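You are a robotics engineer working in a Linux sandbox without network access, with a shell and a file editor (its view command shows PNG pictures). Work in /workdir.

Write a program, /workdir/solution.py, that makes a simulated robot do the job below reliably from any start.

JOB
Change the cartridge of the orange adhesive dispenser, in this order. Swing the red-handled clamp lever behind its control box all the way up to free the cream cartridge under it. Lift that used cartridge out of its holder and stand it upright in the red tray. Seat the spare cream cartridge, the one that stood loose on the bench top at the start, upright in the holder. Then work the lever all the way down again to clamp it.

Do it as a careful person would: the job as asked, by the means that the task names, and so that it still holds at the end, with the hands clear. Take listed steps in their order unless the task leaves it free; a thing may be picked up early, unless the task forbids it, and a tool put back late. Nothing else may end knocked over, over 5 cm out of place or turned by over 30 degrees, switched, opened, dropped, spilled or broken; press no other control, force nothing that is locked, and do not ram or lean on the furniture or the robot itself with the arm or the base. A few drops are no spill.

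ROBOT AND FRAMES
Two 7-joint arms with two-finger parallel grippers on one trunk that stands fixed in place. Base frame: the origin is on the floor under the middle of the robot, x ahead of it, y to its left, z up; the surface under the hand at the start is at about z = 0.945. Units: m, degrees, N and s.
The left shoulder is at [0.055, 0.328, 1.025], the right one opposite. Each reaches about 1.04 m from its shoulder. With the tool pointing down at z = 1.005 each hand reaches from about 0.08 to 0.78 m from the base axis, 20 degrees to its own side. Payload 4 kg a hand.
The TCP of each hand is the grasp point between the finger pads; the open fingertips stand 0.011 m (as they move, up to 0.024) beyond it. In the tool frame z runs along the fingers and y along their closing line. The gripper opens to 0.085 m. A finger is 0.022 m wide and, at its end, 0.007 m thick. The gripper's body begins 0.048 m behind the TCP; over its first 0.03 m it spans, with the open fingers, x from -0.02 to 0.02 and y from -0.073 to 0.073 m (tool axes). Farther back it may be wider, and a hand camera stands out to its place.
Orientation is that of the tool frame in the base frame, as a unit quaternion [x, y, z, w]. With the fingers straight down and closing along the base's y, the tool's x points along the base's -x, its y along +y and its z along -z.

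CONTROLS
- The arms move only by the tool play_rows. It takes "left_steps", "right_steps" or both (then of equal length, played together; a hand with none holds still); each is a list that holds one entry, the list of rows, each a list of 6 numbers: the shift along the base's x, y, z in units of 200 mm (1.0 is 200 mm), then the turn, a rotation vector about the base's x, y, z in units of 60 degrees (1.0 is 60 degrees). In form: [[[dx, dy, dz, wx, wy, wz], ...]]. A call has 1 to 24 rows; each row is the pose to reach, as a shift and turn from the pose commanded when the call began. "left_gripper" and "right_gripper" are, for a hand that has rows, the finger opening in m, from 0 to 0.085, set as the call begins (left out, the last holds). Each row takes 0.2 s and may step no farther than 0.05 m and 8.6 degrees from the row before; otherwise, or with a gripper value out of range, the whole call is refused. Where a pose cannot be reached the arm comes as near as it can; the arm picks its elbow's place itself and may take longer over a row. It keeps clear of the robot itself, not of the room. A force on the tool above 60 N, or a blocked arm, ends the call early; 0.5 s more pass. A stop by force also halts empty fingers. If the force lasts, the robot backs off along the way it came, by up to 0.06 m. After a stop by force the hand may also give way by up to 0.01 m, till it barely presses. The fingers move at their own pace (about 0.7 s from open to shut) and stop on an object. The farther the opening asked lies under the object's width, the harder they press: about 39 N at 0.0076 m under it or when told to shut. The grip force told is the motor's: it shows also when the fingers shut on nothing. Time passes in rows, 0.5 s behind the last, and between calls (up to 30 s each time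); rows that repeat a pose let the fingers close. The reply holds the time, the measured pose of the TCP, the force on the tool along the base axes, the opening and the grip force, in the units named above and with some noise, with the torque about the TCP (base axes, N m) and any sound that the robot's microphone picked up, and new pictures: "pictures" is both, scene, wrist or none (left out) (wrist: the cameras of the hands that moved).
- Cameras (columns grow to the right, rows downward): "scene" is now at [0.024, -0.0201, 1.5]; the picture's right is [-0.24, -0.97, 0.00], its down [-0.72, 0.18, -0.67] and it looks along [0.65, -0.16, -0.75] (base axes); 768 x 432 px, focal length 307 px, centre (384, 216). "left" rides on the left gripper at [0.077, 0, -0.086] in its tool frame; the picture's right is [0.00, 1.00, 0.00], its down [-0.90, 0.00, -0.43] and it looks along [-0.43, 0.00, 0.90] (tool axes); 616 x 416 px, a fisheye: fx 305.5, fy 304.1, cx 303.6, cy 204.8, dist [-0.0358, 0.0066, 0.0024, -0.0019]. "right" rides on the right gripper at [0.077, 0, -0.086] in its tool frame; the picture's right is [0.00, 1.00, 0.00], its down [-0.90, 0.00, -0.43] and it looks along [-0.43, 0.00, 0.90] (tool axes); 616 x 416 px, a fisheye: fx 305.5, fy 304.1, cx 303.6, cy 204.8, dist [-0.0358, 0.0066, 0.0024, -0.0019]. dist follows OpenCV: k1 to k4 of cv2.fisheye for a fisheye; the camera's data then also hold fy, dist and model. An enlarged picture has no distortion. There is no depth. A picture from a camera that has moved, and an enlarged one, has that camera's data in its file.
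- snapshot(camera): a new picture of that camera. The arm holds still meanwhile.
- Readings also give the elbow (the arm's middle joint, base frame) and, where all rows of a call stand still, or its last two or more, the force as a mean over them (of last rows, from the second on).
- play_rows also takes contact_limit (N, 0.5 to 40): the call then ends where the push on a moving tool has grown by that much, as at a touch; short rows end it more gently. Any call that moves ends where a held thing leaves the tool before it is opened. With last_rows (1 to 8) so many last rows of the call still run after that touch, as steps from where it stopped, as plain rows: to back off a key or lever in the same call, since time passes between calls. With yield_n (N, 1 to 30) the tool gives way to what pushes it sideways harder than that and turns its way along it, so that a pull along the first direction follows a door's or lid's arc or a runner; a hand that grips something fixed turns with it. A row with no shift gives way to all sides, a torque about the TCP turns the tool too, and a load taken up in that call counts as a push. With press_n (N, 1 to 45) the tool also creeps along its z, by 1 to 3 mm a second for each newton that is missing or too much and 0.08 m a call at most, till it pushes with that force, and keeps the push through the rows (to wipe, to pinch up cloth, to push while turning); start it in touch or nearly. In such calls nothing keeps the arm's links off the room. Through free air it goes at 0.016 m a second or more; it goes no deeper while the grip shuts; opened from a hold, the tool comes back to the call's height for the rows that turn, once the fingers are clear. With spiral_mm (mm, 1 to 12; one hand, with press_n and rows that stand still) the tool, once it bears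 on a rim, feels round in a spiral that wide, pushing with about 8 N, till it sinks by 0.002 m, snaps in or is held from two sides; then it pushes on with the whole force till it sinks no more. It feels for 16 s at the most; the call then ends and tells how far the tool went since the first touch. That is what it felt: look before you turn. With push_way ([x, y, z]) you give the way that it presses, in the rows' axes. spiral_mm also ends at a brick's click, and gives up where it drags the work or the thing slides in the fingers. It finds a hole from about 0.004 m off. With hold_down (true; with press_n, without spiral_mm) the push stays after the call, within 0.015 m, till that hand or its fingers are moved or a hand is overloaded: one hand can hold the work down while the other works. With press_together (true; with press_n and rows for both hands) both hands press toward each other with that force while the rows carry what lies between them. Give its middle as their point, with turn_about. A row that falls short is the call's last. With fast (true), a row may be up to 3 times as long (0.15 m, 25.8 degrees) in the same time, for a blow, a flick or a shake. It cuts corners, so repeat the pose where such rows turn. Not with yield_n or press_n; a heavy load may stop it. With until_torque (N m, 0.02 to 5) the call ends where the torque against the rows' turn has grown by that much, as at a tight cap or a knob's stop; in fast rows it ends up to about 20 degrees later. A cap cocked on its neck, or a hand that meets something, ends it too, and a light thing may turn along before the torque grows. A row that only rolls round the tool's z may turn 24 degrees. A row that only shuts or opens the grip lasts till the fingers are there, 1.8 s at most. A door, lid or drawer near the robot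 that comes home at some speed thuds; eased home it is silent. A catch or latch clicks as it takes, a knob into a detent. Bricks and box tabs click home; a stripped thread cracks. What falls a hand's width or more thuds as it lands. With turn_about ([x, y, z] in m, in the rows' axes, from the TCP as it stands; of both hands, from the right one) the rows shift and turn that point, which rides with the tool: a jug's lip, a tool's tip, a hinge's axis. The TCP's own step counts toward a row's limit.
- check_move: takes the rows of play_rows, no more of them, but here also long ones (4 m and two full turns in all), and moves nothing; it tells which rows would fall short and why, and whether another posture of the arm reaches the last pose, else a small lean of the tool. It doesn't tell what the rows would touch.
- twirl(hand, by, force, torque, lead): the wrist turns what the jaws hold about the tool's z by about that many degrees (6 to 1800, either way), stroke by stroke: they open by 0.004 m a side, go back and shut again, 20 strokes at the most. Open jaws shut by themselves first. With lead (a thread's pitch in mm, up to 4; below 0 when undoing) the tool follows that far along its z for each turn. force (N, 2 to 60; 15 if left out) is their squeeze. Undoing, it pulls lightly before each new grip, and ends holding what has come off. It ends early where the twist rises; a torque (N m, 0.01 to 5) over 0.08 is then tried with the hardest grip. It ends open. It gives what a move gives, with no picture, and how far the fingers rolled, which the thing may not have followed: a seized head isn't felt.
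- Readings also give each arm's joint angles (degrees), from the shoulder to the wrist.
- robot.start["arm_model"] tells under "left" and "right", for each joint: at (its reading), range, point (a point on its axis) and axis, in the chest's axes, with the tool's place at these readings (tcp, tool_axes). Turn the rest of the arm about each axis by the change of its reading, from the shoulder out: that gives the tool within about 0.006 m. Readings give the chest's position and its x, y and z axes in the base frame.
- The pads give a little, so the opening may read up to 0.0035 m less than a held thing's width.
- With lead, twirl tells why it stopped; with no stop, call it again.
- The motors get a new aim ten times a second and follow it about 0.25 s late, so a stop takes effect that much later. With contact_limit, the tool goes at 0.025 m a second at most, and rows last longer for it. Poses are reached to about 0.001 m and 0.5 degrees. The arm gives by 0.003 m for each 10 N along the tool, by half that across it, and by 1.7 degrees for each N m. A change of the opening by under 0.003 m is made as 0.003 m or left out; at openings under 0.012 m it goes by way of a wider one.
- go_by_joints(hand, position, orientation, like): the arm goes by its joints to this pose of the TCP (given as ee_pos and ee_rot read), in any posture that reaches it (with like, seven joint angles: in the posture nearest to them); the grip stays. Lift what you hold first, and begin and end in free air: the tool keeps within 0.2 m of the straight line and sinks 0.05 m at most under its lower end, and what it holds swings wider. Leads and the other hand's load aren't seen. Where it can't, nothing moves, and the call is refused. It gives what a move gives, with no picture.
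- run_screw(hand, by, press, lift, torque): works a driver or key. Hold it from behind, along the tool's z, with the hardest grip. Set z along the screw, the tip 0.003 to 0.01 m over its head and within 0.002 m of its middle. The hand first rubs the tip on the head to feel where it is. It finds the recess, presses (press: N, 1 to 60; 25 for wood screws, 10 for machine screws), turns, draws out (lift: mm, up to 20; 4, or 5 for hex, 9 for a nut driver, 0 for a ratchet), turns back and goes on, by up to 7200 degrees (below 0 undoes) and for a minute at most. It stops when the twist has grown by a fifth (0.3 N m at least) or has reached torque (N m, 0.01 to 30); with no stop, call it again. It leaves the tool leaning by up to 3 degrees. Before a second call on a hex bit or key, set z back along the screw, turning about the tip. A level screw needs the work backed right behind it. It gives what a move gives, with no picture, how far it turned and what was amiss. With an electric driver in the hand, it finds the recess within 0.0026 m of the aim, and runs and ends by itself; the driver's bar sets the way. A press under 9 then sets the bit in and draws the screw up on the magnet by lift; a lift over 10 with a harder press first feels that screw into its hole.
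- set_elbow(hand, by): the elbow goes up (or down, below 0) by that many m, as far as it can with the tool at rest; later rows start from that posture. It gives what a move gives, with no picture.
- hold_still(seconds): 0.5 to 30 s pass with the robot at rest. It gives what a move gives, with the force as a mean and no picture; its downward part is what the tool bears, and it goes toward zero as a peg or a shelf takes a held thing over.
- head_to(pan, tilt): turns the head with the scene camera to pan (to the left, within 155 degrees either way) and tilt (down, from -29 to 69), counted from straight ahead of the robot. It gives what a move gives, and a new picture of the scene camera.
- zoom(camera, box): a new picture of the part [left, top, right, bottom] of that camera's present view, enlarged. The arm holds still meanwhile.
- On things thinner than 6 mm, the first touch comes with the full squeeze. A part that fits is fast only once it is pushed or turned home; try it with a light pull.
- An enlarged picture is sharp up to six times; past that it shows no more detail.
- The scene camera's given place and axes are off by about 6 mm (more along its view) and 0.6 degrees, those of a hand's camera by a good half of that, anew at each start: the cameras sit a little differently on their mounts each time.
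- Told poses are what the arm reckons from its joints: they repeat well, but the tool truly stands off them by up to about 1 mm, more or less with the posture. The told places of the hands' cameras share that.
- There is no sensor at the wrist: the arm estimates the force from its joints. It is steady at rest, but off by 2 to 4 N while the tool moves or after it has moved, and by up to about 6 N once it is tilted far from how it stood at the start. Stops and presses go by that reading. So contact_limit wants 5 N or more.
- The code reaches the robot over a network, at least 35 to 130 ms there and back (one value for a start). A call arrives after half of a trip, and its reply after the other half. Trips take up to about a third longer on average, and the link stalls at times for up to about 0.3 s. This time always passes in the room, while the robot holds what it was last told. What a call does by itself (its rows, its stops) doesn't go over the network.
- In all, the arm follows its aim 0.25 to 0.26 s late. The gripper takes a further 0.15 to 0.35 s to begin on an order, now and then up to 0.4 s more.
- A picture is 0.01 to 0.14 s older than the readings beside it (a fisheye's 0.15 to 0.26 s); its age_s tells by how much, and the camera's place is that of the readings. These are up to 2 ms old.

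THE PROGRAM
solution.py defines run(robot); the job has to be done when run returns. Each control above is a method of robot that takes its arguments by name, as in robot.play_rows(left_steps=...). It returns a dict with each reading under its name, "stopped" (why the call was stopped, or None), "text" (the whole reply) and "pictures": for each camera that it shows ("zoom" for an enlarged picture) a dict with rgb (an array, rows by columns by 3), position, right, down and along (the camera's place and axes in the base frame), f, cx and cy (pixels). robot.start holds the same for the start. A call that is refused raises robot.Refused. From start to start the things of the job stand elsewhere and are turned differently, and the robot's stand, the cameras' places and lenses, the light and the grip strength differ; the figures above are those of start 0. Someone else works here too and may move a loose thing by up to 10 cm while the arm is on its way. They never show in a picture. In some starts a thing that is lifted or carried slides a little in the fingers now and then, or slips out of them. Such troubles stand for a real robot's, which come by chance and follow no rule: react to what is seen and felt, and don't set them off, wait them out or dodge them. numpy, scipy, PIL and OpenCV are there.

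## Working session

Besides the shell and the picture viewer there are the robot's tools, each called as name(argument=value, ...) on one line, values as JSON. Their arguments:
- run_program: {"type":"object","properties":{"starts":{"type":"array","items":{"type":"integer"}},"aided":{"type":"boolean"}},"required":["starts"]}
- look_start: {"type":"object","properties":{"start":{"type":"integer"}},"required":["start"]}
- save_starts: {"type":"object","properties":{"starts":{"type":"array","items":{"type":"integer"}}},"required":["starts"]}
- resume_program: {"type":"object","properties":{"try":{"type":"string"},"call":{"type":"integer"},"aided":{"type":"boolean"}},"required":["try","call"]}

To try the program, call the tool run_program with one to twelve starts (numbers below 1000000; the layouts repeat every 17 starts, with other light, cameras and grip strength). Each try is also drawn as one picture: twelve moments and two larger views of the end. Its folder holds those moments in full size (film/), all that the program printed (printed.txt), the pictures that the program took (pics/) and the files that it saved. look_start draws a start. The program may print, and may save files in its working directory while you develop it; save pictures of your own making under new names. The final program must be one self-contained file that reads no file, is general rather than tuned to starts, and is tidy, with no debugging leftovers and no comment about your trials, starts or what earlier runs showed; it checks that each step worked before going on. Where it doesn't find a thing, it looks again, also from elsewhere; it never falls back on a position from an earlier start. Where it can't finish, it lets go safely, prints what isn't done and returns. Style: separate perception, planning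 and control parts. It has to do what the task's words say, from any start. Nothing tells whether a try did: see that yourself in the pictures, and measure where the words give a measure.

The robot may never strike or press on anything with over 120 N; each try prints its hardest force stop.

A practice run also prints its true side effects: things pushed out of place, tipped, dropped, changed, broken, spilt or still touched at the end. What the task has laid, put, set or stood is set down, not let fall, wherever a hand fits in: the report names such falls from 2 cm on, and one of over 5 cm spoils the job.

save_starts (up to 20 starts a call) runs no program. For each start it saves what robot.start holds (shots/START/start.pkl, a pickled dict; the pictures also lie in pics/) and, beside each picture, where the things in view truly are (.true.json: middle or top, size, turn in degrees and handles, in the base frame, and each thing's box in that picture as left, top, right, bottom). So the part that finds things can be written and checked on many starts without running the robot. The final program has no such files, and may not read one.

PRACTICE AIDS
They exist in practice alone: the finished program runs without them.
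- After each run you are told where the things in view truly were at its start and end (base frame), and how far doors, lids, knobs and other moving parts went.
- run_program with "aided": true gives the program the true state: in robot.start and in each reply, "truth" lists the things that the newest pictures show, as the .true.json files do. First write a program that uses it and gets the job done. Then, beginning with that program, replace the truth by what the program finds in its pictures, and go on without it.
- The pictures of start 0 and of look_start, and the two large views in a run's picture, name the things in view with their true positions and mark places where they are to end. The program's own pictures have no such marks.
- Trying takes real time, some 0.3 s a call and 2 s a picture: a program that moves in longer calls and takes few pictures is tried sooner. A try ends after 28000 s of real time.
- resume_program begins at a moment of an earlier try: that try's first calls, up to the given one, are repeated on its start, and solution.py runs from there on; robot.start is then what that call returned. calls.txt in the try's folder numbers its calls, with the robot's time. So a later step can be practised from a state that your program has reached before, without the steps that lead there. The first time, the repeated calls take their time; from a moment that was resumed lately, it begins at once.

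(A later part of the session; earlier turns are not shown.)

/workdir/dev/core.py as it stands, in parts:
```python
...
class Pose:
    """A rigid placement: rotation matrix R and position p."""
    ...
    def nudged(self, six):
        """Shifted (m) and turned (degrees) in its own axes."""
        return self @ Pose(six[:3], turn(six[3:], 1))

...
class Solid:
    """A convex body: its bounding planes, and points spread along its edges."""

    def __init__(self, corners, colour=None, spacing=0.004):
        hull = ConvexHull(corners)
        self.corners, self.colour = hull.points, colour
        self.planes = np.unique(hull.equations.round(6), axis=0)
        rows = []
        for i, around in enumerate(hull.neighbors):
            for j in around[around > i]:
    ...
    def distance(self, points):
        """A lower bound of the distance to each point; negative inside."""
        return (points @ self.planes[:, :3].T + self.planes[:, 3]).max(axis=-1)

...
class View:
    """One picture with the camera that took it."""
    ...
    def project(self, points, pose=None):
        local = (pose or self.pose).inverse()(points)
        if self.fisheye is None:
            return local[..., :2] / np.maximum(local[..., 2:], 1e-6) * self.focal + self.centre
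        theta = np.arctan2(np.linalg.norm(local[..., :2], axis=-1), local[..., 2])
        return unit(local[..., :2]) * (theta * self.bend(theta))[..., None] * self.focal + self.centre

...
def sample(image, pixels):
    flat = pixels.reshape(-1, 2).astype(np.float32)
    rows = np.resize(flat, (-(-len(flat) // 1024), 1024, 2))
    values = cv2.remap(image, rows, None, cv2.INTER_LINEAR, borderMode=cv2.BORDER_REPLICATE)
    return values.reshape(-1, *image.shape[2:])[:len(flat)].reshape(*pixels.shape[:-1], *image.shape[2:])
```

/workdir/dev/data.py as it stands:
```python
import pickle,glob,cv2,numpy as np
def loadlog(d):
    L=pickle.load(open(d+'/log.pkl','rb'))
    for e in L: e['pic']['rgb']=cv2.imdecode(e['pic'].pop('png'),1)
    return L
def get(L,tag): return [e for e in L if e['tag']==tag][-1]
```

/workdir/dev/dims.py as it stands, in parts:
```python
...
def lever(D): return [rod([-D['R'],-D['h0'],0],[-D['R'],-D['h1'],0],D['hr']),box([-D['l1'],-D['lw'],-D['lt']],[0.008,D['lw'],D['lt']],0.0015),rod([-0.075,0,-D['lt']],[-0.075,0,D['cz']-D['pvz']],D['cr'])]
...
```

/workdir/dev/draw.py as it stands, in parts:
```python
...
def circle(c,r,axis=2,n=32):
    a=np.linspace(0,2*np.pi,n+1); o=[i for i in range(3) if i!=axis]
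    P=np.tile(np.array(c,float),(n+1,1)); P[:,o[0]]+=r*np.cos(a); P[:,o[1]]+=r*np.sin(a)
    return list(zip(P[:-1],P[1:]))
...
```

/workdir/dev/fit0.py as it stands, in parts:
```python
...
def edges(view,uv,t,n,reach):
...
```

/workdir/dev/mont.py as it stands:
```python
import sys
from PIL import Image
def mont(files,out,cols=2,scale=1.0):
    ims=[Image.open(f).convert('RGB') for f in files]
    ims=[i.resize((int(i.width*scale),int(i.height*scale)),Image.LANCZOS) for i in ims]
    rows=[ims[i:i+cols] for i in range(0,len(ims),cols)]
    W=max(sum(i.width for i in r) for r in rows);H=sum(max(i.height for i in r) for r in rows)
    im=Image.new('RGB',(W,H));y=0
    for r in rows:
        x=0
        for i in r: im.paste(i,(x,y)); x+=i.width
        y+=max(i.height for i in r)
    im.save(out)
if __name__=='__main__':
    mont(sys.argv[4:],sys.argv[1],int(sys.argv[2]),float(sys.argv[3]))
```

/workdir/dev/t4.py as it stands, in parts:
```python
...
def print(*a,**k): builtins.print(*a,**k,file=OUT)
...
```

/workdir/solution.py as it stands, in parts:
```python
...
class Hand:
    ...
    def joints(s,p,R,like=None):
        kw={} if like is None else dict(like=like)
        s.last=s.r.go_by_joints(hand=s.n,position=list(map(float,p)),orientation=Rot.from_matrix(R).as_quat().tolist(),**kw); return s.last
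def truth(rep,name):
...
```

View /workdir/pics/a.png

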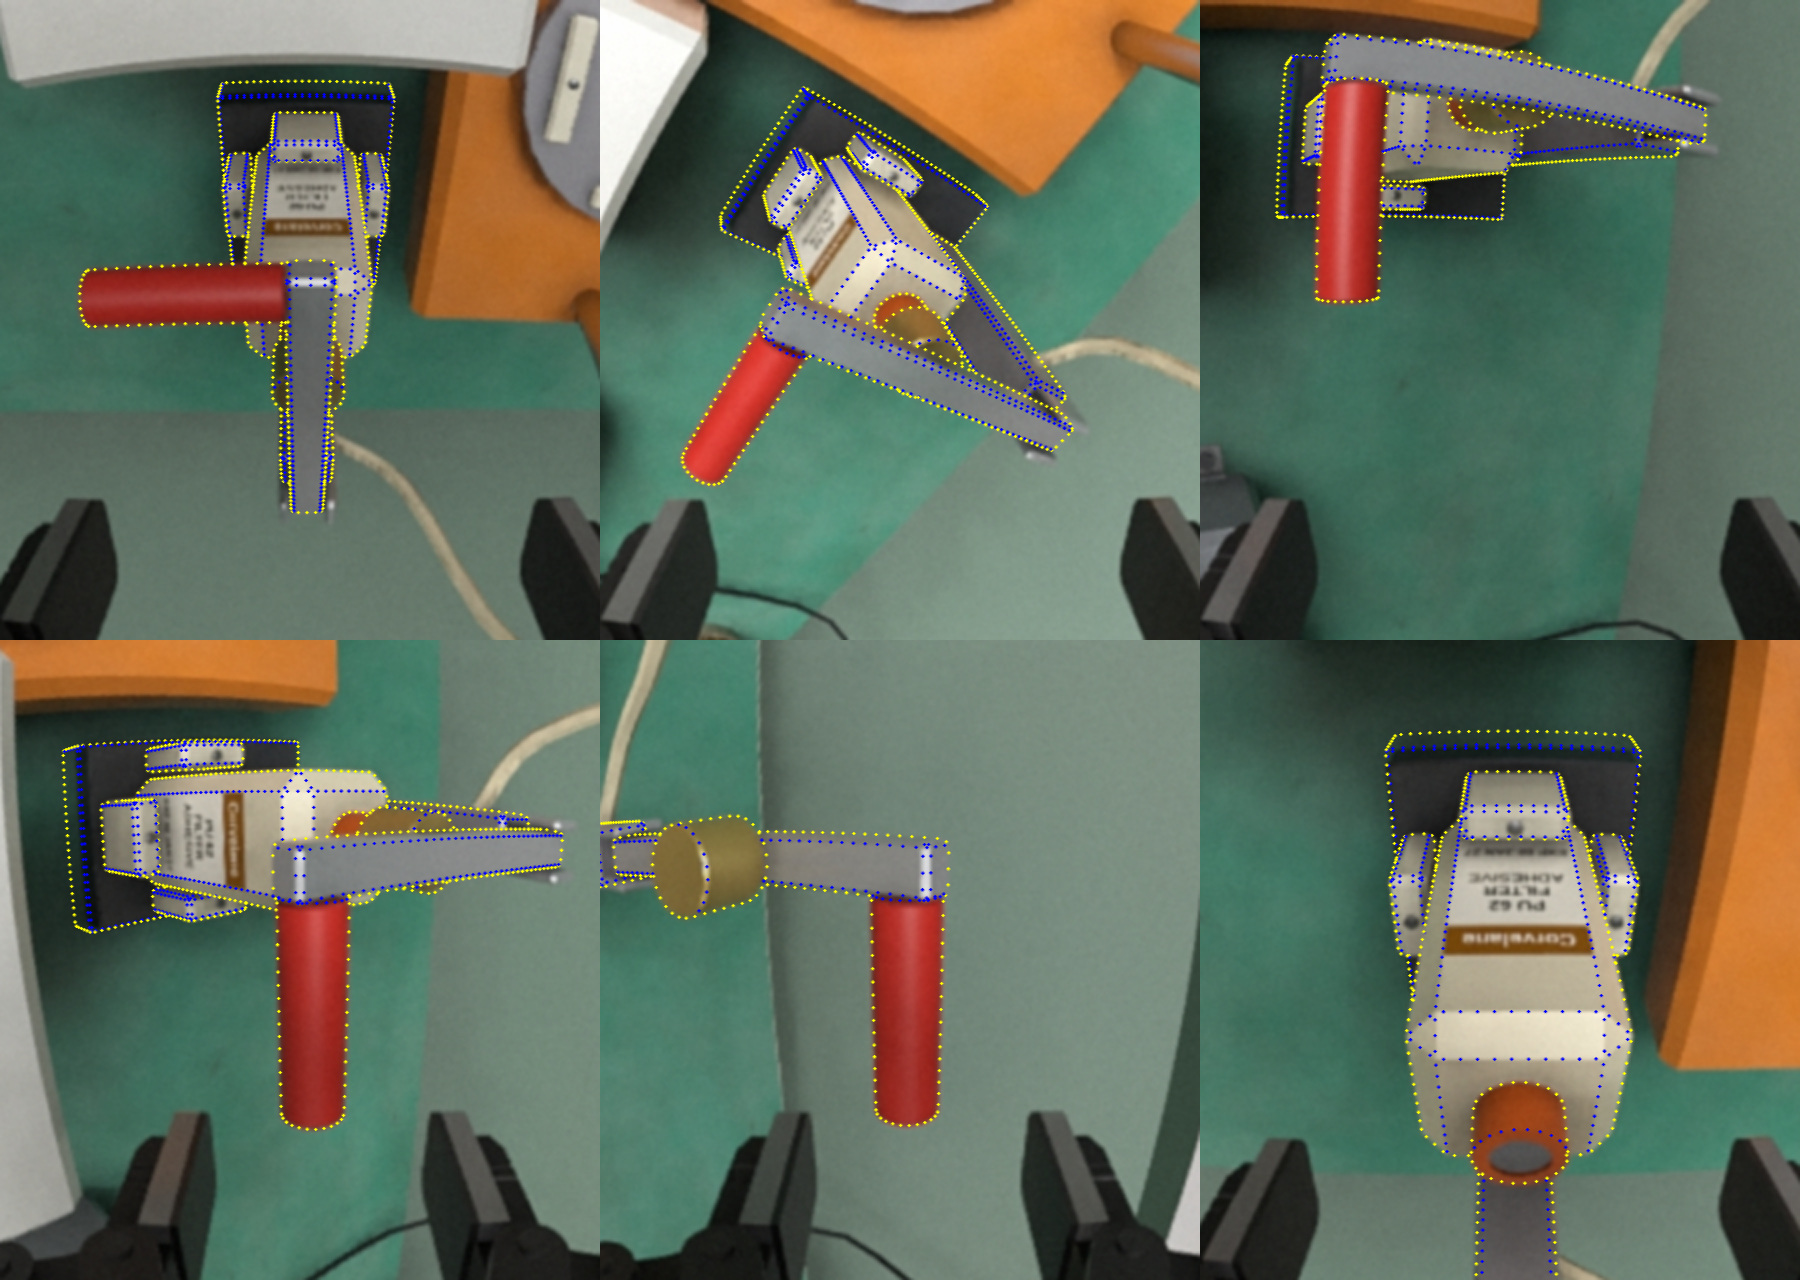

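```bash
cd /workdir/dev; cat > col.py <<'E'
from dims import *
import pickle
D2,M=pickle.load(open('dims.pkl','rb'))
def med(v,P):
    c=sample(v.rgb,v.project(np.array(P,float))); return np.median(c,0)
for r in M:
    L=loadlog('../runs/'+r); lev=[t for t in get(L,'station_b')['truth'] if 'lever' in t['name']][0]
    S=Pose(np.array(lev['pivot'])+[-0.075,0,-0.175])
    def V(t):
        v=View(get(L,t)['pic']); v.pose=v.told.nudged(M[r]); return v
    b=V('station_b'); u=V('used_pre'); be=V('bench'); hh=V('used_high'); na=V('near_a')
    tr=[t for t in get(L,'bench')['truth'] if 'parts tray' in t['name']][0]
    sp=[t for t in get(L,'bench')['truth'] if 'cartridge' in t['name'] and t['centre'][0]<0.55][0]; sp=np.array(sp['centre'])
    ring=lambda r,z:[[r*np.cos(a),r*np.sin(a),z] for a in np.linspace(0,6.28,12)]
    o=dict(handle=med(b,S([[-.062,y,.175] for y in(-.03,-.04,-.05)])),tray=med(be,[np.r_[tr['centre'][:2],.864]]),
      side=med(na,S([[-.028,y,.11] for y in(-.01,0,.01)])),top=med(u,S(ring(.017,.13))),sptop=med(be,np.r_[sp[:2],.86]+np.array(ring(.018,.13))),held=med(hh,[get(L,'used_high')['p']+[-.028,0,0.0]]),
      cap=med(u,S(ring(.0102,.145))),spcap=med(be,np.r_[sp[:2],.86]+np.array(ring(.0102,.145))),
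      orange=med(b,S([[-.19,.28,.03],[-.19,.11,.03]])),white=med(b,S([[-.18,0,.15]])),bench=med(be,[[.2,.0,.86],[.2,-.3,.86],[.22,.4,.86]]))
    print(r[4:],' '.join('%s %d,%d,%d'%(k,*c) for k,c in o.items()))
E
python col.py; python mont.py ../pics/b.png 6 0.5 $(for i in $(seq 0 16); do ls ../shots/$i/pics/*right.png | head -1; done)
```

```text
start4 handle 189,53,46 tray 158,55,50 side 171,170,151 top 166,150,129 sptop 187,179,157 held 164,166,145 cap 159,77,41 spcap 196,113,68 orange 190,119,53 white 186,197,195 bench 77,136,120
start5 handle 207,77,68 tray 199,65,54 side 198,181,149 top 141,118,96 sptop 224,194,162 held 176,159,130 cap 138,59,27 spcap 228,113,53 orange 226,128,47 white 211,205,191 bench 121,119,97
start15 handle 196,58,46 tray 173,51,40 side 170,149,117 top 157,125,97 sptop 42,34,26 held 180,158,125 cap 150,60,23 spcap 40,33,27 orange 198,108,39 white 197,182,166 bench 102,97,77
start0 handle 207,67,62 tray 187,70,67 side 161,151,133 top 130,111,96 sptop 188,170,144 held 175,164,142 cap 127,60,28 spcap 195,101,54 orange 213,125,55 white 201,199,197 bench 90,134,121
start1 handle 183,62,52 tray 178,53,43 side 154,143,114 top 134,117,92 sptop 222,177,141 held 154,143,114 cap 129,58,26 spcap 229,116,56 orange 202,117,45 white 180,175,161 bench 87,126,103
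start2 handle 251,97,90 tray 221,80,72 side 149,142,121 top 139,121,101 sptop 204,178,163 held 161,153,130 cap 139,64,30 spcap 191,111,64 orange 254,165,75 white 243,244,238 bench 117,122,105
start3 handle 163,38,29 tray 162,58,48 side 172,154,123 top 146,121,94 sptop 174,157,126 held 101,64,25 cap 125,63,27 spcap 168,99,70 orange 203,114,42 white 188,180,163 bench 80,122,96
start7 handle 207,86,81 tray 199,81,75 side 167,161,139 top 140,126,106 sptop 200,182,158 held 196,189,163 cap 138,65,32 spcap 202,106,55 orange 216,133,55 white 203,207,202 bench 94,143,126
start14 handle 251,97,86 tray 226,85,74 side 182,172,142 top 152,131,107 sptop 227,212,176 held 182,172,142 cap 155,74,36 spcap 219,126,73 orange 253,170,79 white 251,252,242 bench 125,129,106
```

View /workdir/pics/b.png

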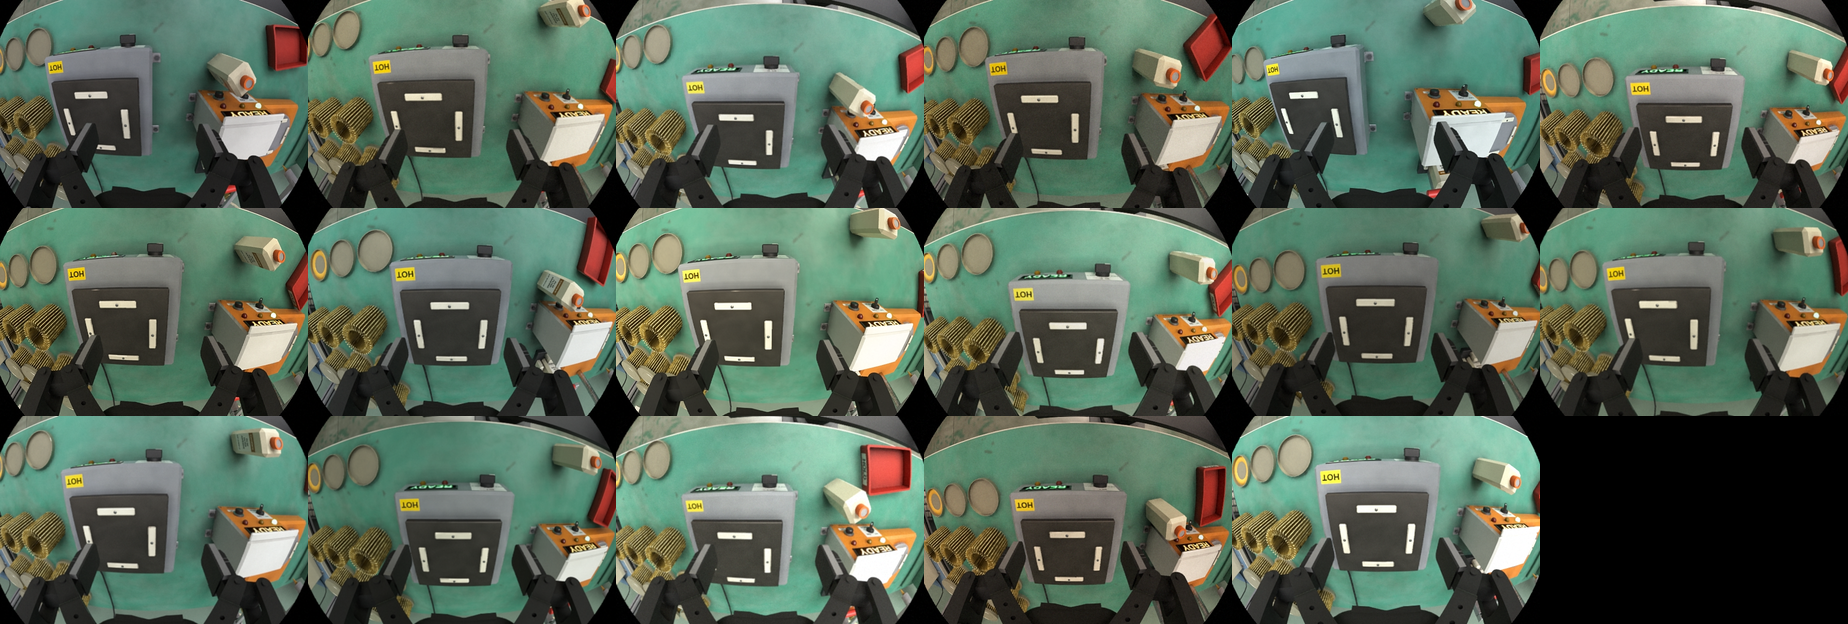

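```bash
mkdir -p /workdir/src; cd /workdir/src; cat > a_geometry.py <<'E'
"""Changes the cartridge of the adhesive dispenser with the right arm and its hand camera.

Lengths are in metres, angles in degrees and poses in the base frame unless said otherwise.
The parts: geometry, shapes, perception, planning, control, and the job that ties them together.
"""
import itertools
from collections import namedtuple

import cv2
import numpy as np
from scipy.spatial import ConvexHull
from scipy.spatial.transform import Rotation

# ======================================================================================
# Geometry
# ======================================================================================

X, Y, Z = np.eye(3)


def turn(axis, degrees):
    return Rotation.from_rotvec(np.asarray(axis, float) * np.radians(degrees)).as_matrix()


def rotvec(matrix):
    return Rotation.from_matrix(matrix).as_rotvec(degrees=True)


def length(v):
    return np.linalg.norm(v, axis=-1)


def unit(v):
    return v / np.maximum(length(v), 1e-12)[..., None]


def angle_between(a, b):
    return float(np.degrees(np.arccos(np.clip(unit(a) @ unit(b), -1, 1))))


def swing(a, b):
    """The smallest rotation that takes direction a to direction b."""
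    return turn(unit(np.cross(a, b)), angle_between(a, b))


def grid(*axes):
    return np.array(list(itertools.product(*axes)), float)


class Pose:
    """A rigid placement: position p and rotation matrix R."""

    def __init__(self, p=(0, 0, 0), R=np.eye(3)):
        self.p, self.R = np.array(p, float), np.array(R, float)

    def __matmul__(self, other):
        return Pose(self(other.p), self.R @ other.R)

    def __call__(self, points):
        return np.asarray(points, float) @ self.R.T + self.p

    def inverse(self):
        return Pose(-self.p @ self.R, self.R.T)

    def shifted(self, by):
        return Pose(self.p + by, self.R)

    def nudged(self, six):
        """Shifted and turned in its own axes."""
        return self @ Pose(six[:3], turn(six[3:], 1))

    def backed(self, distance):
        return self.shifted(-distance * self.R[:, 2])

    def gap(self, other):
        """The distance and the angle to another pose."""
        return length(self.p - other.p), length(rotvec(self.R.T @ other.R))

    @property
    def yaw(self):
        return float(np.degrees(np.arctan2(self.R[1, 0], self.R[0, 0])))

    @property
    def tilt(self):
        return angle_between(self.R[:, 2], Z)


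class Solid:
    """A convex body: its bounding planes, and points spread along its edges."""

    def __init__(self, corners, colour=None, spacing=0.004):
        hull = ConvexHull(corners)
        self.colour, self.middle = colour, hull.points.mean(axis=0)
        self.planes = np.unique(hull.equations.round(6), axis=0)
        rows = []
        for i, around in enumerate(hull.neighbors):
            for j in around[around > i]:
                first, second = hull.equations[i, :3], hull.equations[j, :3]
                if first @ second < 0.9999:
                    a, b = hull.points[np.intersect1d(hull.simplices[i], hull.simplices[j])]
                    count = max(1, round(length(b - a) / spacing))
                    rows += [(a + (b - a) * (k + 0.5) / count, unit(b - a), first, second) for k in range(count)]
        self.edge_points, self.edge_ways, self.normals_a, self.normals_b = np.array(rows).transpose(1, 0, 2)
        self.sharp = np.sum(self.normals_a * self.normals_b, axis=1) < 0.85

    def distance(self, points):
        """A lower bound of the distance to each point; negative inside."""
        return (points @ self.planes[:, :3].T + self.planes[:, 3]).max(axis=-1)

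    def entry(self, eye, rays, skin=0.0004):
        """How far along each ray from the eye the body begins; infinite for a miss."""
        height = self.planes[:, :3] @ eye + self.planes[:, 3] + skin
        slope = rays @ self.planes[:, :3].T
        crossing = -height / np.where(np.abs(slope) < 1e-12, 1e-12, slope)
        enter = np.where(slope < 0, crossing, 0).max(axis=-1)
        leave = np.where(slope >= 0, crossing, np.inf).min(axis=-1)
        return np.where(enter < leave, enter, np.inf)


def box(x, y, z, chamfer=0.0, **options):
    """A block that spans the three ranges."""
    corners = grid(x, y, z)
    inward = np.sign(corners.mean(axis=0) - corners)
    return Solid(np.vstack([corners + chamfer * inward * (1 - axis) for axis in np.eye(3)]), **options)


def rod(a, b, radius, sides=24, **options):
    way = unit(np.subtract(b, a))
    across = unit(np.cross(way, X if abs(way[0]) < 0.9 else Y))
    spokes = [radius * turn(way, 360 * k / sides) @ across for k in range(sides)]
    return Solid([end + spoke for end in (a, b) for spoke in spokes], **options)


def placed(solids, pose):
    return [(solid, pose) for solid in solids]


E
cat > b_shapes.py <<'E'
# ======================================================================================
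# Shapes
# ======================================================================================

# The cartridge, about the middle of its foot.
CARTRIDGE_WIDTH = 0.056
CARTRIDGE_MIDDLE = 0.065 * Z
CAP_MIDDLE = 0.139 * Z
CARTRIDGE = [box((-0.028, 0.028), (-0.028, 0.028), (0, 0.130), 0.008, colour="pale"),
             rod((0, 0, 0.130), (0, 0, 0.145), 0.012, colour="cap")]

# The tray, about the middle of its underside, x along its length.
TRAY_FLOOR, TRAY_RIM = 0.004, 0.040
TRAY_INSIDE = np.array([0.086, 0.056])
TRAY = box((-0.094, 0.094), (-0.064, 0.064), (0, TRAY_RIM), 0.002, colour="red")
TRAY_WALLS = [box(side * np.array([0.086, 0.094]), (-0.064, 0.064), (0, TRAY_RIM)) for side in (-1, 1)] + \
             [box((-0.094, 0.094), side * np.array([0.056, 0.064]), (0, TRAY_RIM)) for side in (-1, 1)]

# The dispenser, about the middle of the holder's seat, x toward the lever's post.
SEAT_HEIGHT, JAW_HEIGHT = 0.020, 0.039
JAWS = [box(side * np.array([0.032, 0.045]), (-0.018, 0.018), (0, JAW_HEIGHT), 0.002) for side in (-1, 1)] + \
       [box((-0.018, 0.018), side * np.array([0.032, 0.045]), (0, JAW_HEIGHT), 0.002) for side in (-1, 1)]
SEAT = box((-0.055, 0.090), (-0.050, 0.050), (-SEAT_HEIGHT, 0))
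POST = box((0.062, 0.088), (-0.013, 0.013), (0, 0.160), 0.002)
HOLDER = [*JAWS, SEAT, POST]
CONTROL_BOX = [box((-0.230, -0.130), (-0.080, 0.070), (-SEAT_HEIGHT, 0.152)),
               box((-0.245, -0.230), (-0.080, 0.070), (-SEAT_HEIGHT, 0.152))]
SURROUNDINGS = [box((-0.21, 0.02), (0.08, 0.30), (-SEAT_HEIGHT, 0.055)),
                box((-0.12, 0.12), (0.15, 0.23), (-SEAT_HEIGHT, 0.34)),
                box((-0.34, -0.08), (-0.46, -0.205), (-SEAT_HEIGHT, 0.07))]

# The lever, about its pivot. Its angle counts from the clamped, level position.
PIVOT = np.array([0.075, 0, 0.175])
LEVER_UP = 100
HANDLE_MIDDLE = np.array([-0.137, -0.041, 0])
LEVER = [rod((-0.137, -0.008, 0), (-0.137, -0.074, 0), 0.0097, colour="red"),
         box((-0.147, 0.008), (-0.008, 0.008), (-0.006, 0.006), 0.0015),
         rod((-0.075, 0, -0.006), (-0.075, 0, -0.030), 0.0145)]

# The hand, in the tool frame.
OPEN = 0.085
PALM = [box((-0.030, 0.030), (-0.040, 0.040), (-0.075, -0.048), spacing=0.012),
        rod((0, 0, -0.075), (0, 0, -0.31), 0.048, sides=12, spacing=0.02)]
HAND_FITTINGS = [box((0.04, 0.095), (-0.022, 0.022), (-0.11, -0.08), spacing=0.01),
                 box((-0.065, 0.085), (-0.045, 0.045), (-0.15, -0.11), spacing=0.012),
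                 box((-0.065, -0.04), (-0.022, 0.022), (-0.12, -0.08), spacing=0.012)]


def fingers(opening):
    inner, tip = opening / 2, 0.011 + 0.013 * np.sqrt(max(0.0, 1 - opening / OPEN))
    solids = []
    for side in (-1, 1):
        solids.append(box((-0.011, 0.011), side * (inner + np.array([0, 0.009])), (tip - 0.05, tip), spacing=0.008))
        solids.append(Solid(np.vstack([grid((-0.02, 0.02), side * (inner + np.array([0, 0.03])), [tip - 0.05]),
                                       grid((-0.02, 0.02), side * np.array([0.02, 0.066]), [-0.085])]), spacing=0.01))
    return solids


def lever_pose(station, angle):
    return station @ Pose(PIVOT, turn(Y, angle))


E
cat > c_perception.py <<'E'
# ======================================================================================
# Perception
# ======================================================================================

Fit = namedtuple("Fit", "value support points")


def ramp(values, zero, one):
    return np.clip((values - zero) / (one - zero), 0, 1)


def colour_maps(rgb):
    """How much each pixel looks like the red parts, a cartridge's cap, and its pale body."""
    red, green, blue = np.moveaxis(np.maximum(rgb, 1), -1, 0)
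    depth, hue = 1 - blue / red, (green - blue) / np.maximum(red - blue, 1)
    vivid = ramp(depth, 0.35, 0.5) * ramp(red, 30, 55)
    cap = vivid * ramp(hue, 0.14, 0.22) * ramp(hue, 0.46, 0.38)
    return {"red": vivid * ramp(hue, 0.22, 0.14),
            "cap": cv2.dilate(cv2.erode(cap, np.ones((2, 2))), np.ones((4, 4))),
            "pale": ramp(green / red, 1.16, 1.06) * ramp(depth, -0.06, 0.04) * ramp(depth, 0.55, 0.42) * ramp(red, 50, 80)}


def sample(image, pixels):
    """The image's values at fractional pixel positions."""
    flat = pixels.reshape(-1, 2).astype(np.float32)
    rows = np.resize(flat, (max(1, -(-len(flat) // 1024)), 1024, 2))
    values = cv2.remap(image, rows, None, cv2.INTER_LINEAR, borderMode=cv2.BORDER_REPLICATE)
    return values.reshape(-1, *image.shape[2:])[:len(flat)].reshape(pixels.shape[:-1] + image.shape[2:])


class View:
    """A picture of the hand camera, with the camera's pose and what is known to block its sight."""

    CELL = 4

    def __init__(self, picture, tool, opening, mount):
        self.rgb = cv2.GaussianBlur(picture["rgb"].astype(np.float32), (0, 0), 0.6)
        self.colours = colour_maps(self.rgb)
        axes = np.column_stack([picture["right"], picture["down"], picture["along"]])
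        self.told = Pose(picture["position"], Rotation.from_matrix(axes).as_matrix())
        self.pose, self.tool = self.told.nudged(mount), tool
        self.focal = np.array([picture["f"], picture["fy"]])
        self.centre = np.array([picture["cx"], picture["cy"]]) - 0.5
        self.lens = np.array(picture["dist"])[::-1]
        rows, columns = np.mgrid[0:self.rgb.shape[0]:self.CELL, 0:self.rgb.shape[1]:self.CELL]
        self.cells = np.stack([columns, rows], axis=-1) + (self.CELL - 1) / 2
        self.depth = np.where(length((self.cells - self.centre) / self.focal) < 1.0, np.inf, 0)
        self.block(placed(fingers(opening) + PALM, tool))

    def bend(self, theta):
        return 1 + theta ** 2 * np.polyval(self.lens, theta ** 2)

    def project(self, points, pose=None):
        local = (pose or self.pose).inverse()(points)
        theta = np.arctan2(length(local[..., :2]), local[..., 2])
        return unit(local[..., :2]) * (theta * self.bend(np.minimum(theta, 1.5)))[..., None] * self.focal + self.centre

    def rays(self, pixels):
        flat = (np.asarray(pixels, float) - self.centre) / self.focal
        theta = radius = length(flat)
        for _ in range(6):
            theta = radius / self.bend(theta)
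        return np.concatenate([unit(flat) * np.sin(theta)[..., None], np.cos(theta)[..., None]], axis=-1) @ self.pose.R.T

    def at_height(self, pixels, z):
        rays = self.rays(pixels)
        return self.pose.p + rays * ((z - self.pose.p[2]) / np.minimum(rays[..., 2], -1e-3))[..., None]

    def block(self, parts):
        rays = self.rays(self.cells)
        for solid, pose in parts:
            entry = solid.entry(pose.inverse()(self.pose.p), rays @ pose.R)
            self.depth = np.minimum(self.depth, cv2.erode(entry, np.ones((3, 3))))
        return self

    def sees(self, points, pixels):
        size = np.array(self.rgb.shape[1::-1])
        column, row = np.moveaxis(np.clip(pixels, 0, size - 1).astype(int) // self.CELL, -1, 0)
        framed = np.all((pixels > 2) & (pixels < size - 3), axis=-1)
        return framed & (length(points - self.pose.p) < self.depth[row, column] + 0.004)

    def pixels_of(self, colour, stride):
        """A sparse set of the pixels that have this colour."""
        return np.argwhere(self.colours[colour][::stride, ::stride] > 0.6)[:, ::-1] * stride


def colour_score(views, probes, positions, rotations):
    """For many placements at once, how well the probes (points, colour, weight) show their colours."""
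    total = 0
    for points, colour, weight in probes:
        spots = np.einsum("nij,kj->nki", rotations, points) + positions[:, None]
        shown = count = 0
        for view in views:
            pixels = view.project(spots)
            seen = view.sees(spots, pixels)
            shown, count = shown + (sample(view.colours[colour], pixels) * seen).sum(axis=1), count + seen.sum(axis=1)
        total = total + weight * shown / (count + 0.15 * len(points))
    return total


def best_placements(views, probes, anchor, positions, rotations, count=1, apart=0.02):
    """The best distinct poses among all rotations with the anchor point put at any of the positions."""
    if not len(positions):
        return []
    scores = np.array([colour_score(views, probes, positions - R @ anchor, np.broadcast_to(R, (len(positions), 3, 3)))
                       for R in rotations])
    top, found = scores.max(axis=0), []
    while len(found) < count and top.max() > 0.3:
        i = top.argmax()
        R = rotations[scores[:, i].argmax()]
        found.append(Pose(positions[i] - R @ anchor, R))
        top[length(positions - positions[i]) < apart] = 0
    return found


def visible_edges(view, parts):
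    """For each part, the edge points in sight, their pixels, outward normals and outline flags."""
    for solid, pose in parts:
        sight = unit(pose.inverse()(view.pose.p) - solid.edge_points)
        facing = np.array([np.sum(sight * solid.normals_a, axis=1), np.sum(sight * solid.normals_b, axis=1)])
        outline = (facing[0] > 0) != (facing[1] > 0)
        chosen = np.flatnonzero(outline | (solid.sharp & (facing.min(axis=0) > 0.15)))
        points = pose(solid.edge_points[chosen])
        pixels, rays = view.project(points), points - view.pose.p
        seen = view.sees(points, pixels)
        for other, where in parts:
            if other is not solid:
                seen &= other.entry(where.inverse()(view.pose.p), rays @ where.R) > 1
        chosen, pixels = chosen[seen], pixels[seen]
        ahead = view.project(pose(solid.edge_points[chosen] + 1e-4 * solid.edge_ways[chosen]))
        normals = unit(ahead - pixels)[:, ::-1] * [1, -1]
        normals *= np.where(np.sum(normals * (pixels - view.project(pose(solid.middle))), axis=1) < 0, -1, 1)[:, None]
        yield solid.edge_points[chosen], pixels, normals, outline[chosen]


def edge_peaks(view, pixels, normals, outline, colour, reach):
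    """Offsets and strengths (0 to 1) of the picture's edges along each normal."""
    steps = np.arange(-reach - 1, reach + 1.01, 0.5)
    line = pixels[:, None] + steps[:, None] * normals[:, None]
    along = (normals[:, ::-1] * [1, -1])[:, None]
    profile = sum(sample(view.rgb, line + side * along) for side in (-1.5, 0, 1.5)) / 3
    slope = length(profile[:, 2:] - profile[:, :-2]) / (length(profile[:, 1:-1]) + 60)
    before, middle, after = slope[:, :-2], slope[:, 1:-1], slope[:, 2:]
    peak = (middle >= before) & (middle > after)
    offsets = steps[2:-2] + peak * 0.25 * (before - after) / np.minimum(before - 2 * middle + after, -1e-9)
    strength = peak * ramp(middle, 0.012, 0.06)
    if colour:
        inside = sample(view.colours[colour], line[:, 2:-2] - 2 * normals[:, None])
        strength = strength * (0.15 + 0.85 * inside)
    return offsets, strength * np.where(outline, 1, 0.6)[:, None]


def fit_edges(views, parts_at, spread, reaches=(8, 5, 3, 2), mount=None):
    """Finds the parameters for which the model's edges fall on those of the pictures.

    parts_at turns parameters into placed solids, and spread tells how far from zero each may be.
    Given a mount, six more parameters correct how the camera sits on the hand.
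    """
    own = len(spread)
    spread = np.array([*spread, *([0.003] * 3 + [0.35] * 3 if mount is not None else [])])
    x = np.concatenate([np.zeros(own), mount if mount is not None else []])
    support, count = 0.0, 0
    for reach in reaches:
        trials = [x, *(x + np.diag(spread) * 1e-3)]
        models = [parts_at(trial[:own]) for trial in trials]
        rows = []
        for view in views:
            cameras = [view.pose if mount is None else view.told.nudged(trial[own:]) for trial in trials]
            view.pose = cameras[0]
            for k, (points, pixels, normals, outline) in enumerate(visible_edges(view, models[0])):
                if len(points):
                    slopes = [np.sum((view.project(model[k][1](points), camera) - pixels) * normals, axis=1) * 1e3
                              for model, camera in zip(models[1:], cameras[1:])]
                    peaks = edge_peaks(view, pixels, normals, outline, models[0][k][0].colour, reach)
                    rows.append((np.transpose(slopes), *peaks, outline))
        if not rows:
            return Fit(x, 0.0, 0)
        slopes, offsets, strength, outline = (np.concatenate(column) for column in zip(*rows))
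        step = np.zeros(len(x))
        for width in np.geomspace(reach / 2, max(0.6, reach / 5), 10):
            near = strength * np.exp(-0.5 * ((offsets - (slopes @ step)[:, None]) / width) ** 2)
            share = near / (near.sum(axis=1, keepdims=True) + 0.2) / (8 * width)
            step = np.linalg.solve(slopes.T @ (slopes * share.sum(axis=1)[:, None]) + np.eye(len(x)),
                                   slopes.T @ (share * offsets).sum(axis=1) - x / spread)
        x = x + step * spread
        met = (strength * (np.abs(offsets - (slopes @ step)[:, None]) < 1.2)).max(axis=1)
        support, count = float(met.sum() / np.where(outline, 1, 0.6).sum()), len(met)
    return Fit(x, support, count)


def fit_pose(views, solids, guess, spread, about=np.zeros(3), reaches=(8, 5, 3, 2)):
    """Refines a body's pose; spread is for shifts along and turns about its axes, 0 to hold one."""
    free = np.flatnonzero(spread)

    def pose_at(x):
        return guess.shifted(guess.R @ about).nudged(x @ np.eye(6)[free]) @ Pose(-about)

    fit = fit_edges(views, lambda x: placed(solids, pose_at(x)), np.array(spread)[free], reaches)
    return fit._replace(value=pose_at(fit.value))


HANDLE_PROBES = [(HANDLE_MIDDLE + grid((-0.004, 0.004), np.linspace(-0.028, 0.028, 7), [0]), "red", 1),
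                 (HANDLE_MIDDLE + np.vstack([grid((-0.016, 0.016), (-0.02, 0, 0.02), [0]),
                                             grid((-0.004, 0, 0.004), (-0.042, 0.042), [0])]), "red", -1)]


def guess_station(views):
    """A first pose of the dispenser, from the red handle of its clamped lever."""
    spots = np.vstack([views[0].at_height(views[0].pixels_of("red", 4), z) for z in np.arange(0.95, 1.17, 0.008)])
    spots = spots[colour_score(views, [(np.zeros((1, 3)), "red", 1)], spots, np.tile(np.eye(3), (len(spots), 1, 1))) > 0.8]
    yaws = [turn(Z, yaw) for yaw in range(-40, 41, 8)]
    return [lever.shifted(-lever.R @ PIVOT) for lever in best_placements(views, HANDLE_PROBES, HANDLE_MIDDLE, spots, yaws, 3)]


def fit_station(views, guess, mount):
    """The pose of the clamped, loaded dispenser and the camera's mounting error, fitted together."""
    def pose_at(x):
        return guess.nudged([*x[:3], 0, 0, x[3]])

    def parts_at(x):
        return placed(HOLDER + CARTRIDGE, pose_at(x)) + placed(LEVER, lever_pose(pose_at(x), 0))

    fit = fit_edges(views, parts_at, [0.008, 0.008, 0.008, 4], (12, 8, 5, 3, 3, 2), mount)
    return fit._replace(value=(pose_at(fit.value), fit.value[4:]))


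E
cat > ../dev/build.py <<'E'
import glob,sys
src=''.join(open(f).read() for f in sorted(glob.glob('/workdir/src/[a-y]_*.py'))).rstrip()+'\n'
open('/workdir/dev/sol.py','w').write(src)
if len(sys.argv)>1:
    extra=''.join(open('/workdir/dev/'+a).read() for a in sys.argv[1:] if a!='final')
    open('/workdir/solution.py','w').write(src+extra)
E
cat > ../dev/tl.py <<'E'
from sol import *
from data import *
from draw import save
import pickle,time,sys
np.set_printoptions(precision=4,suppress=True,linewidth=170)
D2,M=pickle.load(open('/workdir/dev/dims.pkl','rb'))
def V(e,m=np.zeros(6)): return View(e['pic'],Pose(e['p'],e['R']),e['w'],m)
def tstation(L):
    lev=[t for t in get(L,'station_b')['truth'] if 'lever' in t['name']][0]; return Pose(np.array(lev['pivot'])+[-0.075,0,-0.175])
def draw(view,parts,k=1,crop=None,mask=True):
    h,w=view.rgb.shape[:2]; crop=crop or (0,0,w,h)
    rgb=view.rgb.copy()
    if mask:
        m=cv2.resize(np.isfinite(view.depth).astype(np.uint8),(w,h),interpolation=cv2.INTER_NEAREST)>0; rgb[m]=rgb[m]*0.75+[0,0,60]
    im=cv2.resize(rgb.astype(np.uint8)[crop[1]:crop[3],crop[0]:crop[2]],None,fx=k,fy=k,interpolation=cv2.INTER_CUBIC)
    for _,uv,n,o in visible_edges(view,parts):
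        for p,oo in zip(uv,o): cv2.circle(im,tuple(np.round(((p-crop[:2]+0.5)*k-0.5)*8).astype(int).tolist()),6,(255,255,0) if oo else (0,0,255),-1,cv2.LINE_AA,3)
    return im
RUNS=sorted(d.split('/')[-2] for d in glob.glob('/workdir/runs/00[45]*/log.pkl'))
E
cd ../dev; python build.py; cat > ts.py <<'E'
from tl import *
MM={}
for r in RUNS:
    L=loadlog('../runs/'+r); S=tstation(L); t=time.time()
    vs=[V(get(L,t)) for t in('station_a','station_b')]
    G=guess_station(vs); g=G[0]
    for v in vs: v.block(placed(CONTROL_BOX,g))
    f=fit_station(vs,g,np.zeros(6)); s,m=f.value
    o='%s n%d guess %s %.0f | far %s %.1f sup %.2f'%(r[4:],len(G),((g.p-S.p)*1e3).round(0),g.yaw,((s.p-S.p)*1e3).round(1),s.yaw,f.support)
    for tag in('near_a','near_b','near_c','near_d'):
        vs.append(V(get(L,tag),m).block(placed(CONTROL_BOX,s))); f=fit_station(vs,s,m); s,m=f.value
        o+=' | %s %.1f %.2f'%(((s.p-S.p)*1e3).round(1),s.yaw,f.support)
    print(o,(m*[1e3,1e3,1e3,1,1,1]).round(1),'%.1fs'%(time.time()-t)); MM[r]=(s,m)
pickle.dump(MM,open('cal.pkl','wb'))
E
python ts.py
```

```text
start15 n3 guess [ 32. -10. -25.] 0 | far [ 9.5 -5.6 -6. ] -0.4 sup 0.83 | [ 4.6 -3.1 -2.8] -0.1 0.81 | [ 2.5 -1.2 -2.8] -0.2 0.79 | [ 1.9 -1.2 -1.1] -0.1 0.78 | [ 1.8 -1.2 -0.5] -0.2 0.78 [ 3.   0.4 -4.   0.2 -0.1  0.2] 2.6s
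start4 n3 guess [-13.  11.   7.] 8 | far [-3.1  1.4 -0.3] 0.4 sup 0.81 | [-2.2 -1.5  0.4] -0.1 0.77 | [2.1 0.5 2.2] -0.1 0.77 | [2.7 0.3 0.4] -0.1 0.76 | [2.3 0.1 2. ] -0.1 0.76 [ 2.5  3.4  2.4  0.1 -0.8  0.3] 2.7s
start5 n3 guess [-1. -2.  7.] 0 | far [ 0.  -1.2  2.7] -0.3 sup 0.84 | [-1.7 -0.1  1.1] -0.1 0.79 | [-0.6 -0.   1.2] -0.1 0.77 | [ 0.3  0.  -1.3] -0.1 0.76 | [ 0.4  0.  -1.8] -0.1 0.75 [-0.6 -0.7  3.1  0.2  0.2 -0. ] 2.4s
start0 n3 guess [-7. -5. -1.] 0 | far [ 0.1 -2.8 -3.5] 0.1 sup 0.82 | [ 1.  -3.3 -3.3] -0.1 0.78 | [ 1.6  0.2 -3.4] -0.1 0.77 | [ 1.6 -0.2 -3.4] -0.1 0.77 | [ 0.8 -0.4 -2.4] -0.1 0.76 [ 3.1  1.8 -1.3  0.2  0.1 -0.2] 2.5s
start1 n3 guess [-17.  -7.  15.] 0 | far [-1.6 -3.6  3.7] -0.0 sup 0.77 | [-0.2 -2.3  2.8] -0.0 0.75 | [-0.8  0.1  2. ] -0.0 0.74 | [ 0.4 -0.3 -1.2] -0.0 0.74 | [ 0.5 -0.3 -1.2] -0.1 0.73 [ 2.3 -2.7  1.6 -0.   0.2  0.1] 2.5s
start14 n3 guess [-334.  117.  -41.] 24 | far [-334.3  120.4  -45.1] 22.4 sup 0.07 | [-334.2  120.9  -46. ] 22.3 0.07 | [-334.2  121.1  -45.7] 22.3 0.07 | [-334.2  121.   -45.8] 22.3 0.07 | [-334.2  120.8  -45.7] 22.3 0.07 [ 0.  -0.   0.   0.   0.1 -0. ] 1.9s
start2 n3 guess [-5.  2. -1.] 0 | far [-3.2  2.2  0.9] -0.2 sup 0.75 | [-3.7  3.   0.3] -0.1 0.73 | [-0.4  0.3  1.8] -0.1 0.74 | [ 0.7  0.2 -1.1] -0.1 0.73 | [ 0.5  0.1 -0.9] -0.1 0.72 [-3.4  1.7  3.6  0.   0.3 -0.1] 2.6s
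start3 n3 guess [-13. -16.  23.] -8 | far [ 2.1 -6.6  6.8] -0.2 sup 0.77 | [ 2.9 -5.1  4.2] 0.0 0.76 | [-0.  -1.3  2.3] -0.0 0.76 | [ 1.3 -1.4 -1.2] -0.1 0.75 | [ 1.5 -1.3 -1.2] -0.1 0.75 [ 3.9 -4.9  1.5  0.4 -0.1 -0. ] 2.5s
start6 n3 guess [-18.  -1.  15.] 0 | far [-0.4  0.5  1.8] 0.0 sup 0.80 | [1.2 0.4 0.3] -0.0 0.79 | [ 0.2 -0.1 -0.3] -0.1 0.78 | [ 0.5 -0.2 -0.9] -0.1 0.78 | [ 1.  -0.1 -1.7] -0.1 0.77 [ 0.1 -1.5 -0.1  0.1 -0.2 -0.3] 2.7s
start7 n3 guess [-259.  103.  -97.] -8 | far [-262.1   95.1 -104.9] -9.9 sup 0.19 | [-266.9   84.4 -101.6] -7.3 0.17 | [-268.    80.7 -101.2] -7.2 0.19 | [-258.6   74.3 -104.1] -8.8 0.15 | [-251.    70.3 -104.5] -9.1 0.14 [-5.3  6.4  1.2 -0.6 -1.   0.1] 2.0s
start8 n3 guess [-37.   3.  31.] 0 | far [-2.   0.2  6.2] 0.1 sup 0.80 | [ 1.4 -0.3  3. ] 0.1 0.78 | [-1.1  0.3  1.5] 0.0 0.78 | [-0.3  0.  -0.8] 0.0 0.77 | [-0.   0.1 -0.8] 0.0 0.76 [ 0.5 -4.6  0.1  0.  -0.  -0. ] 2.5s
```

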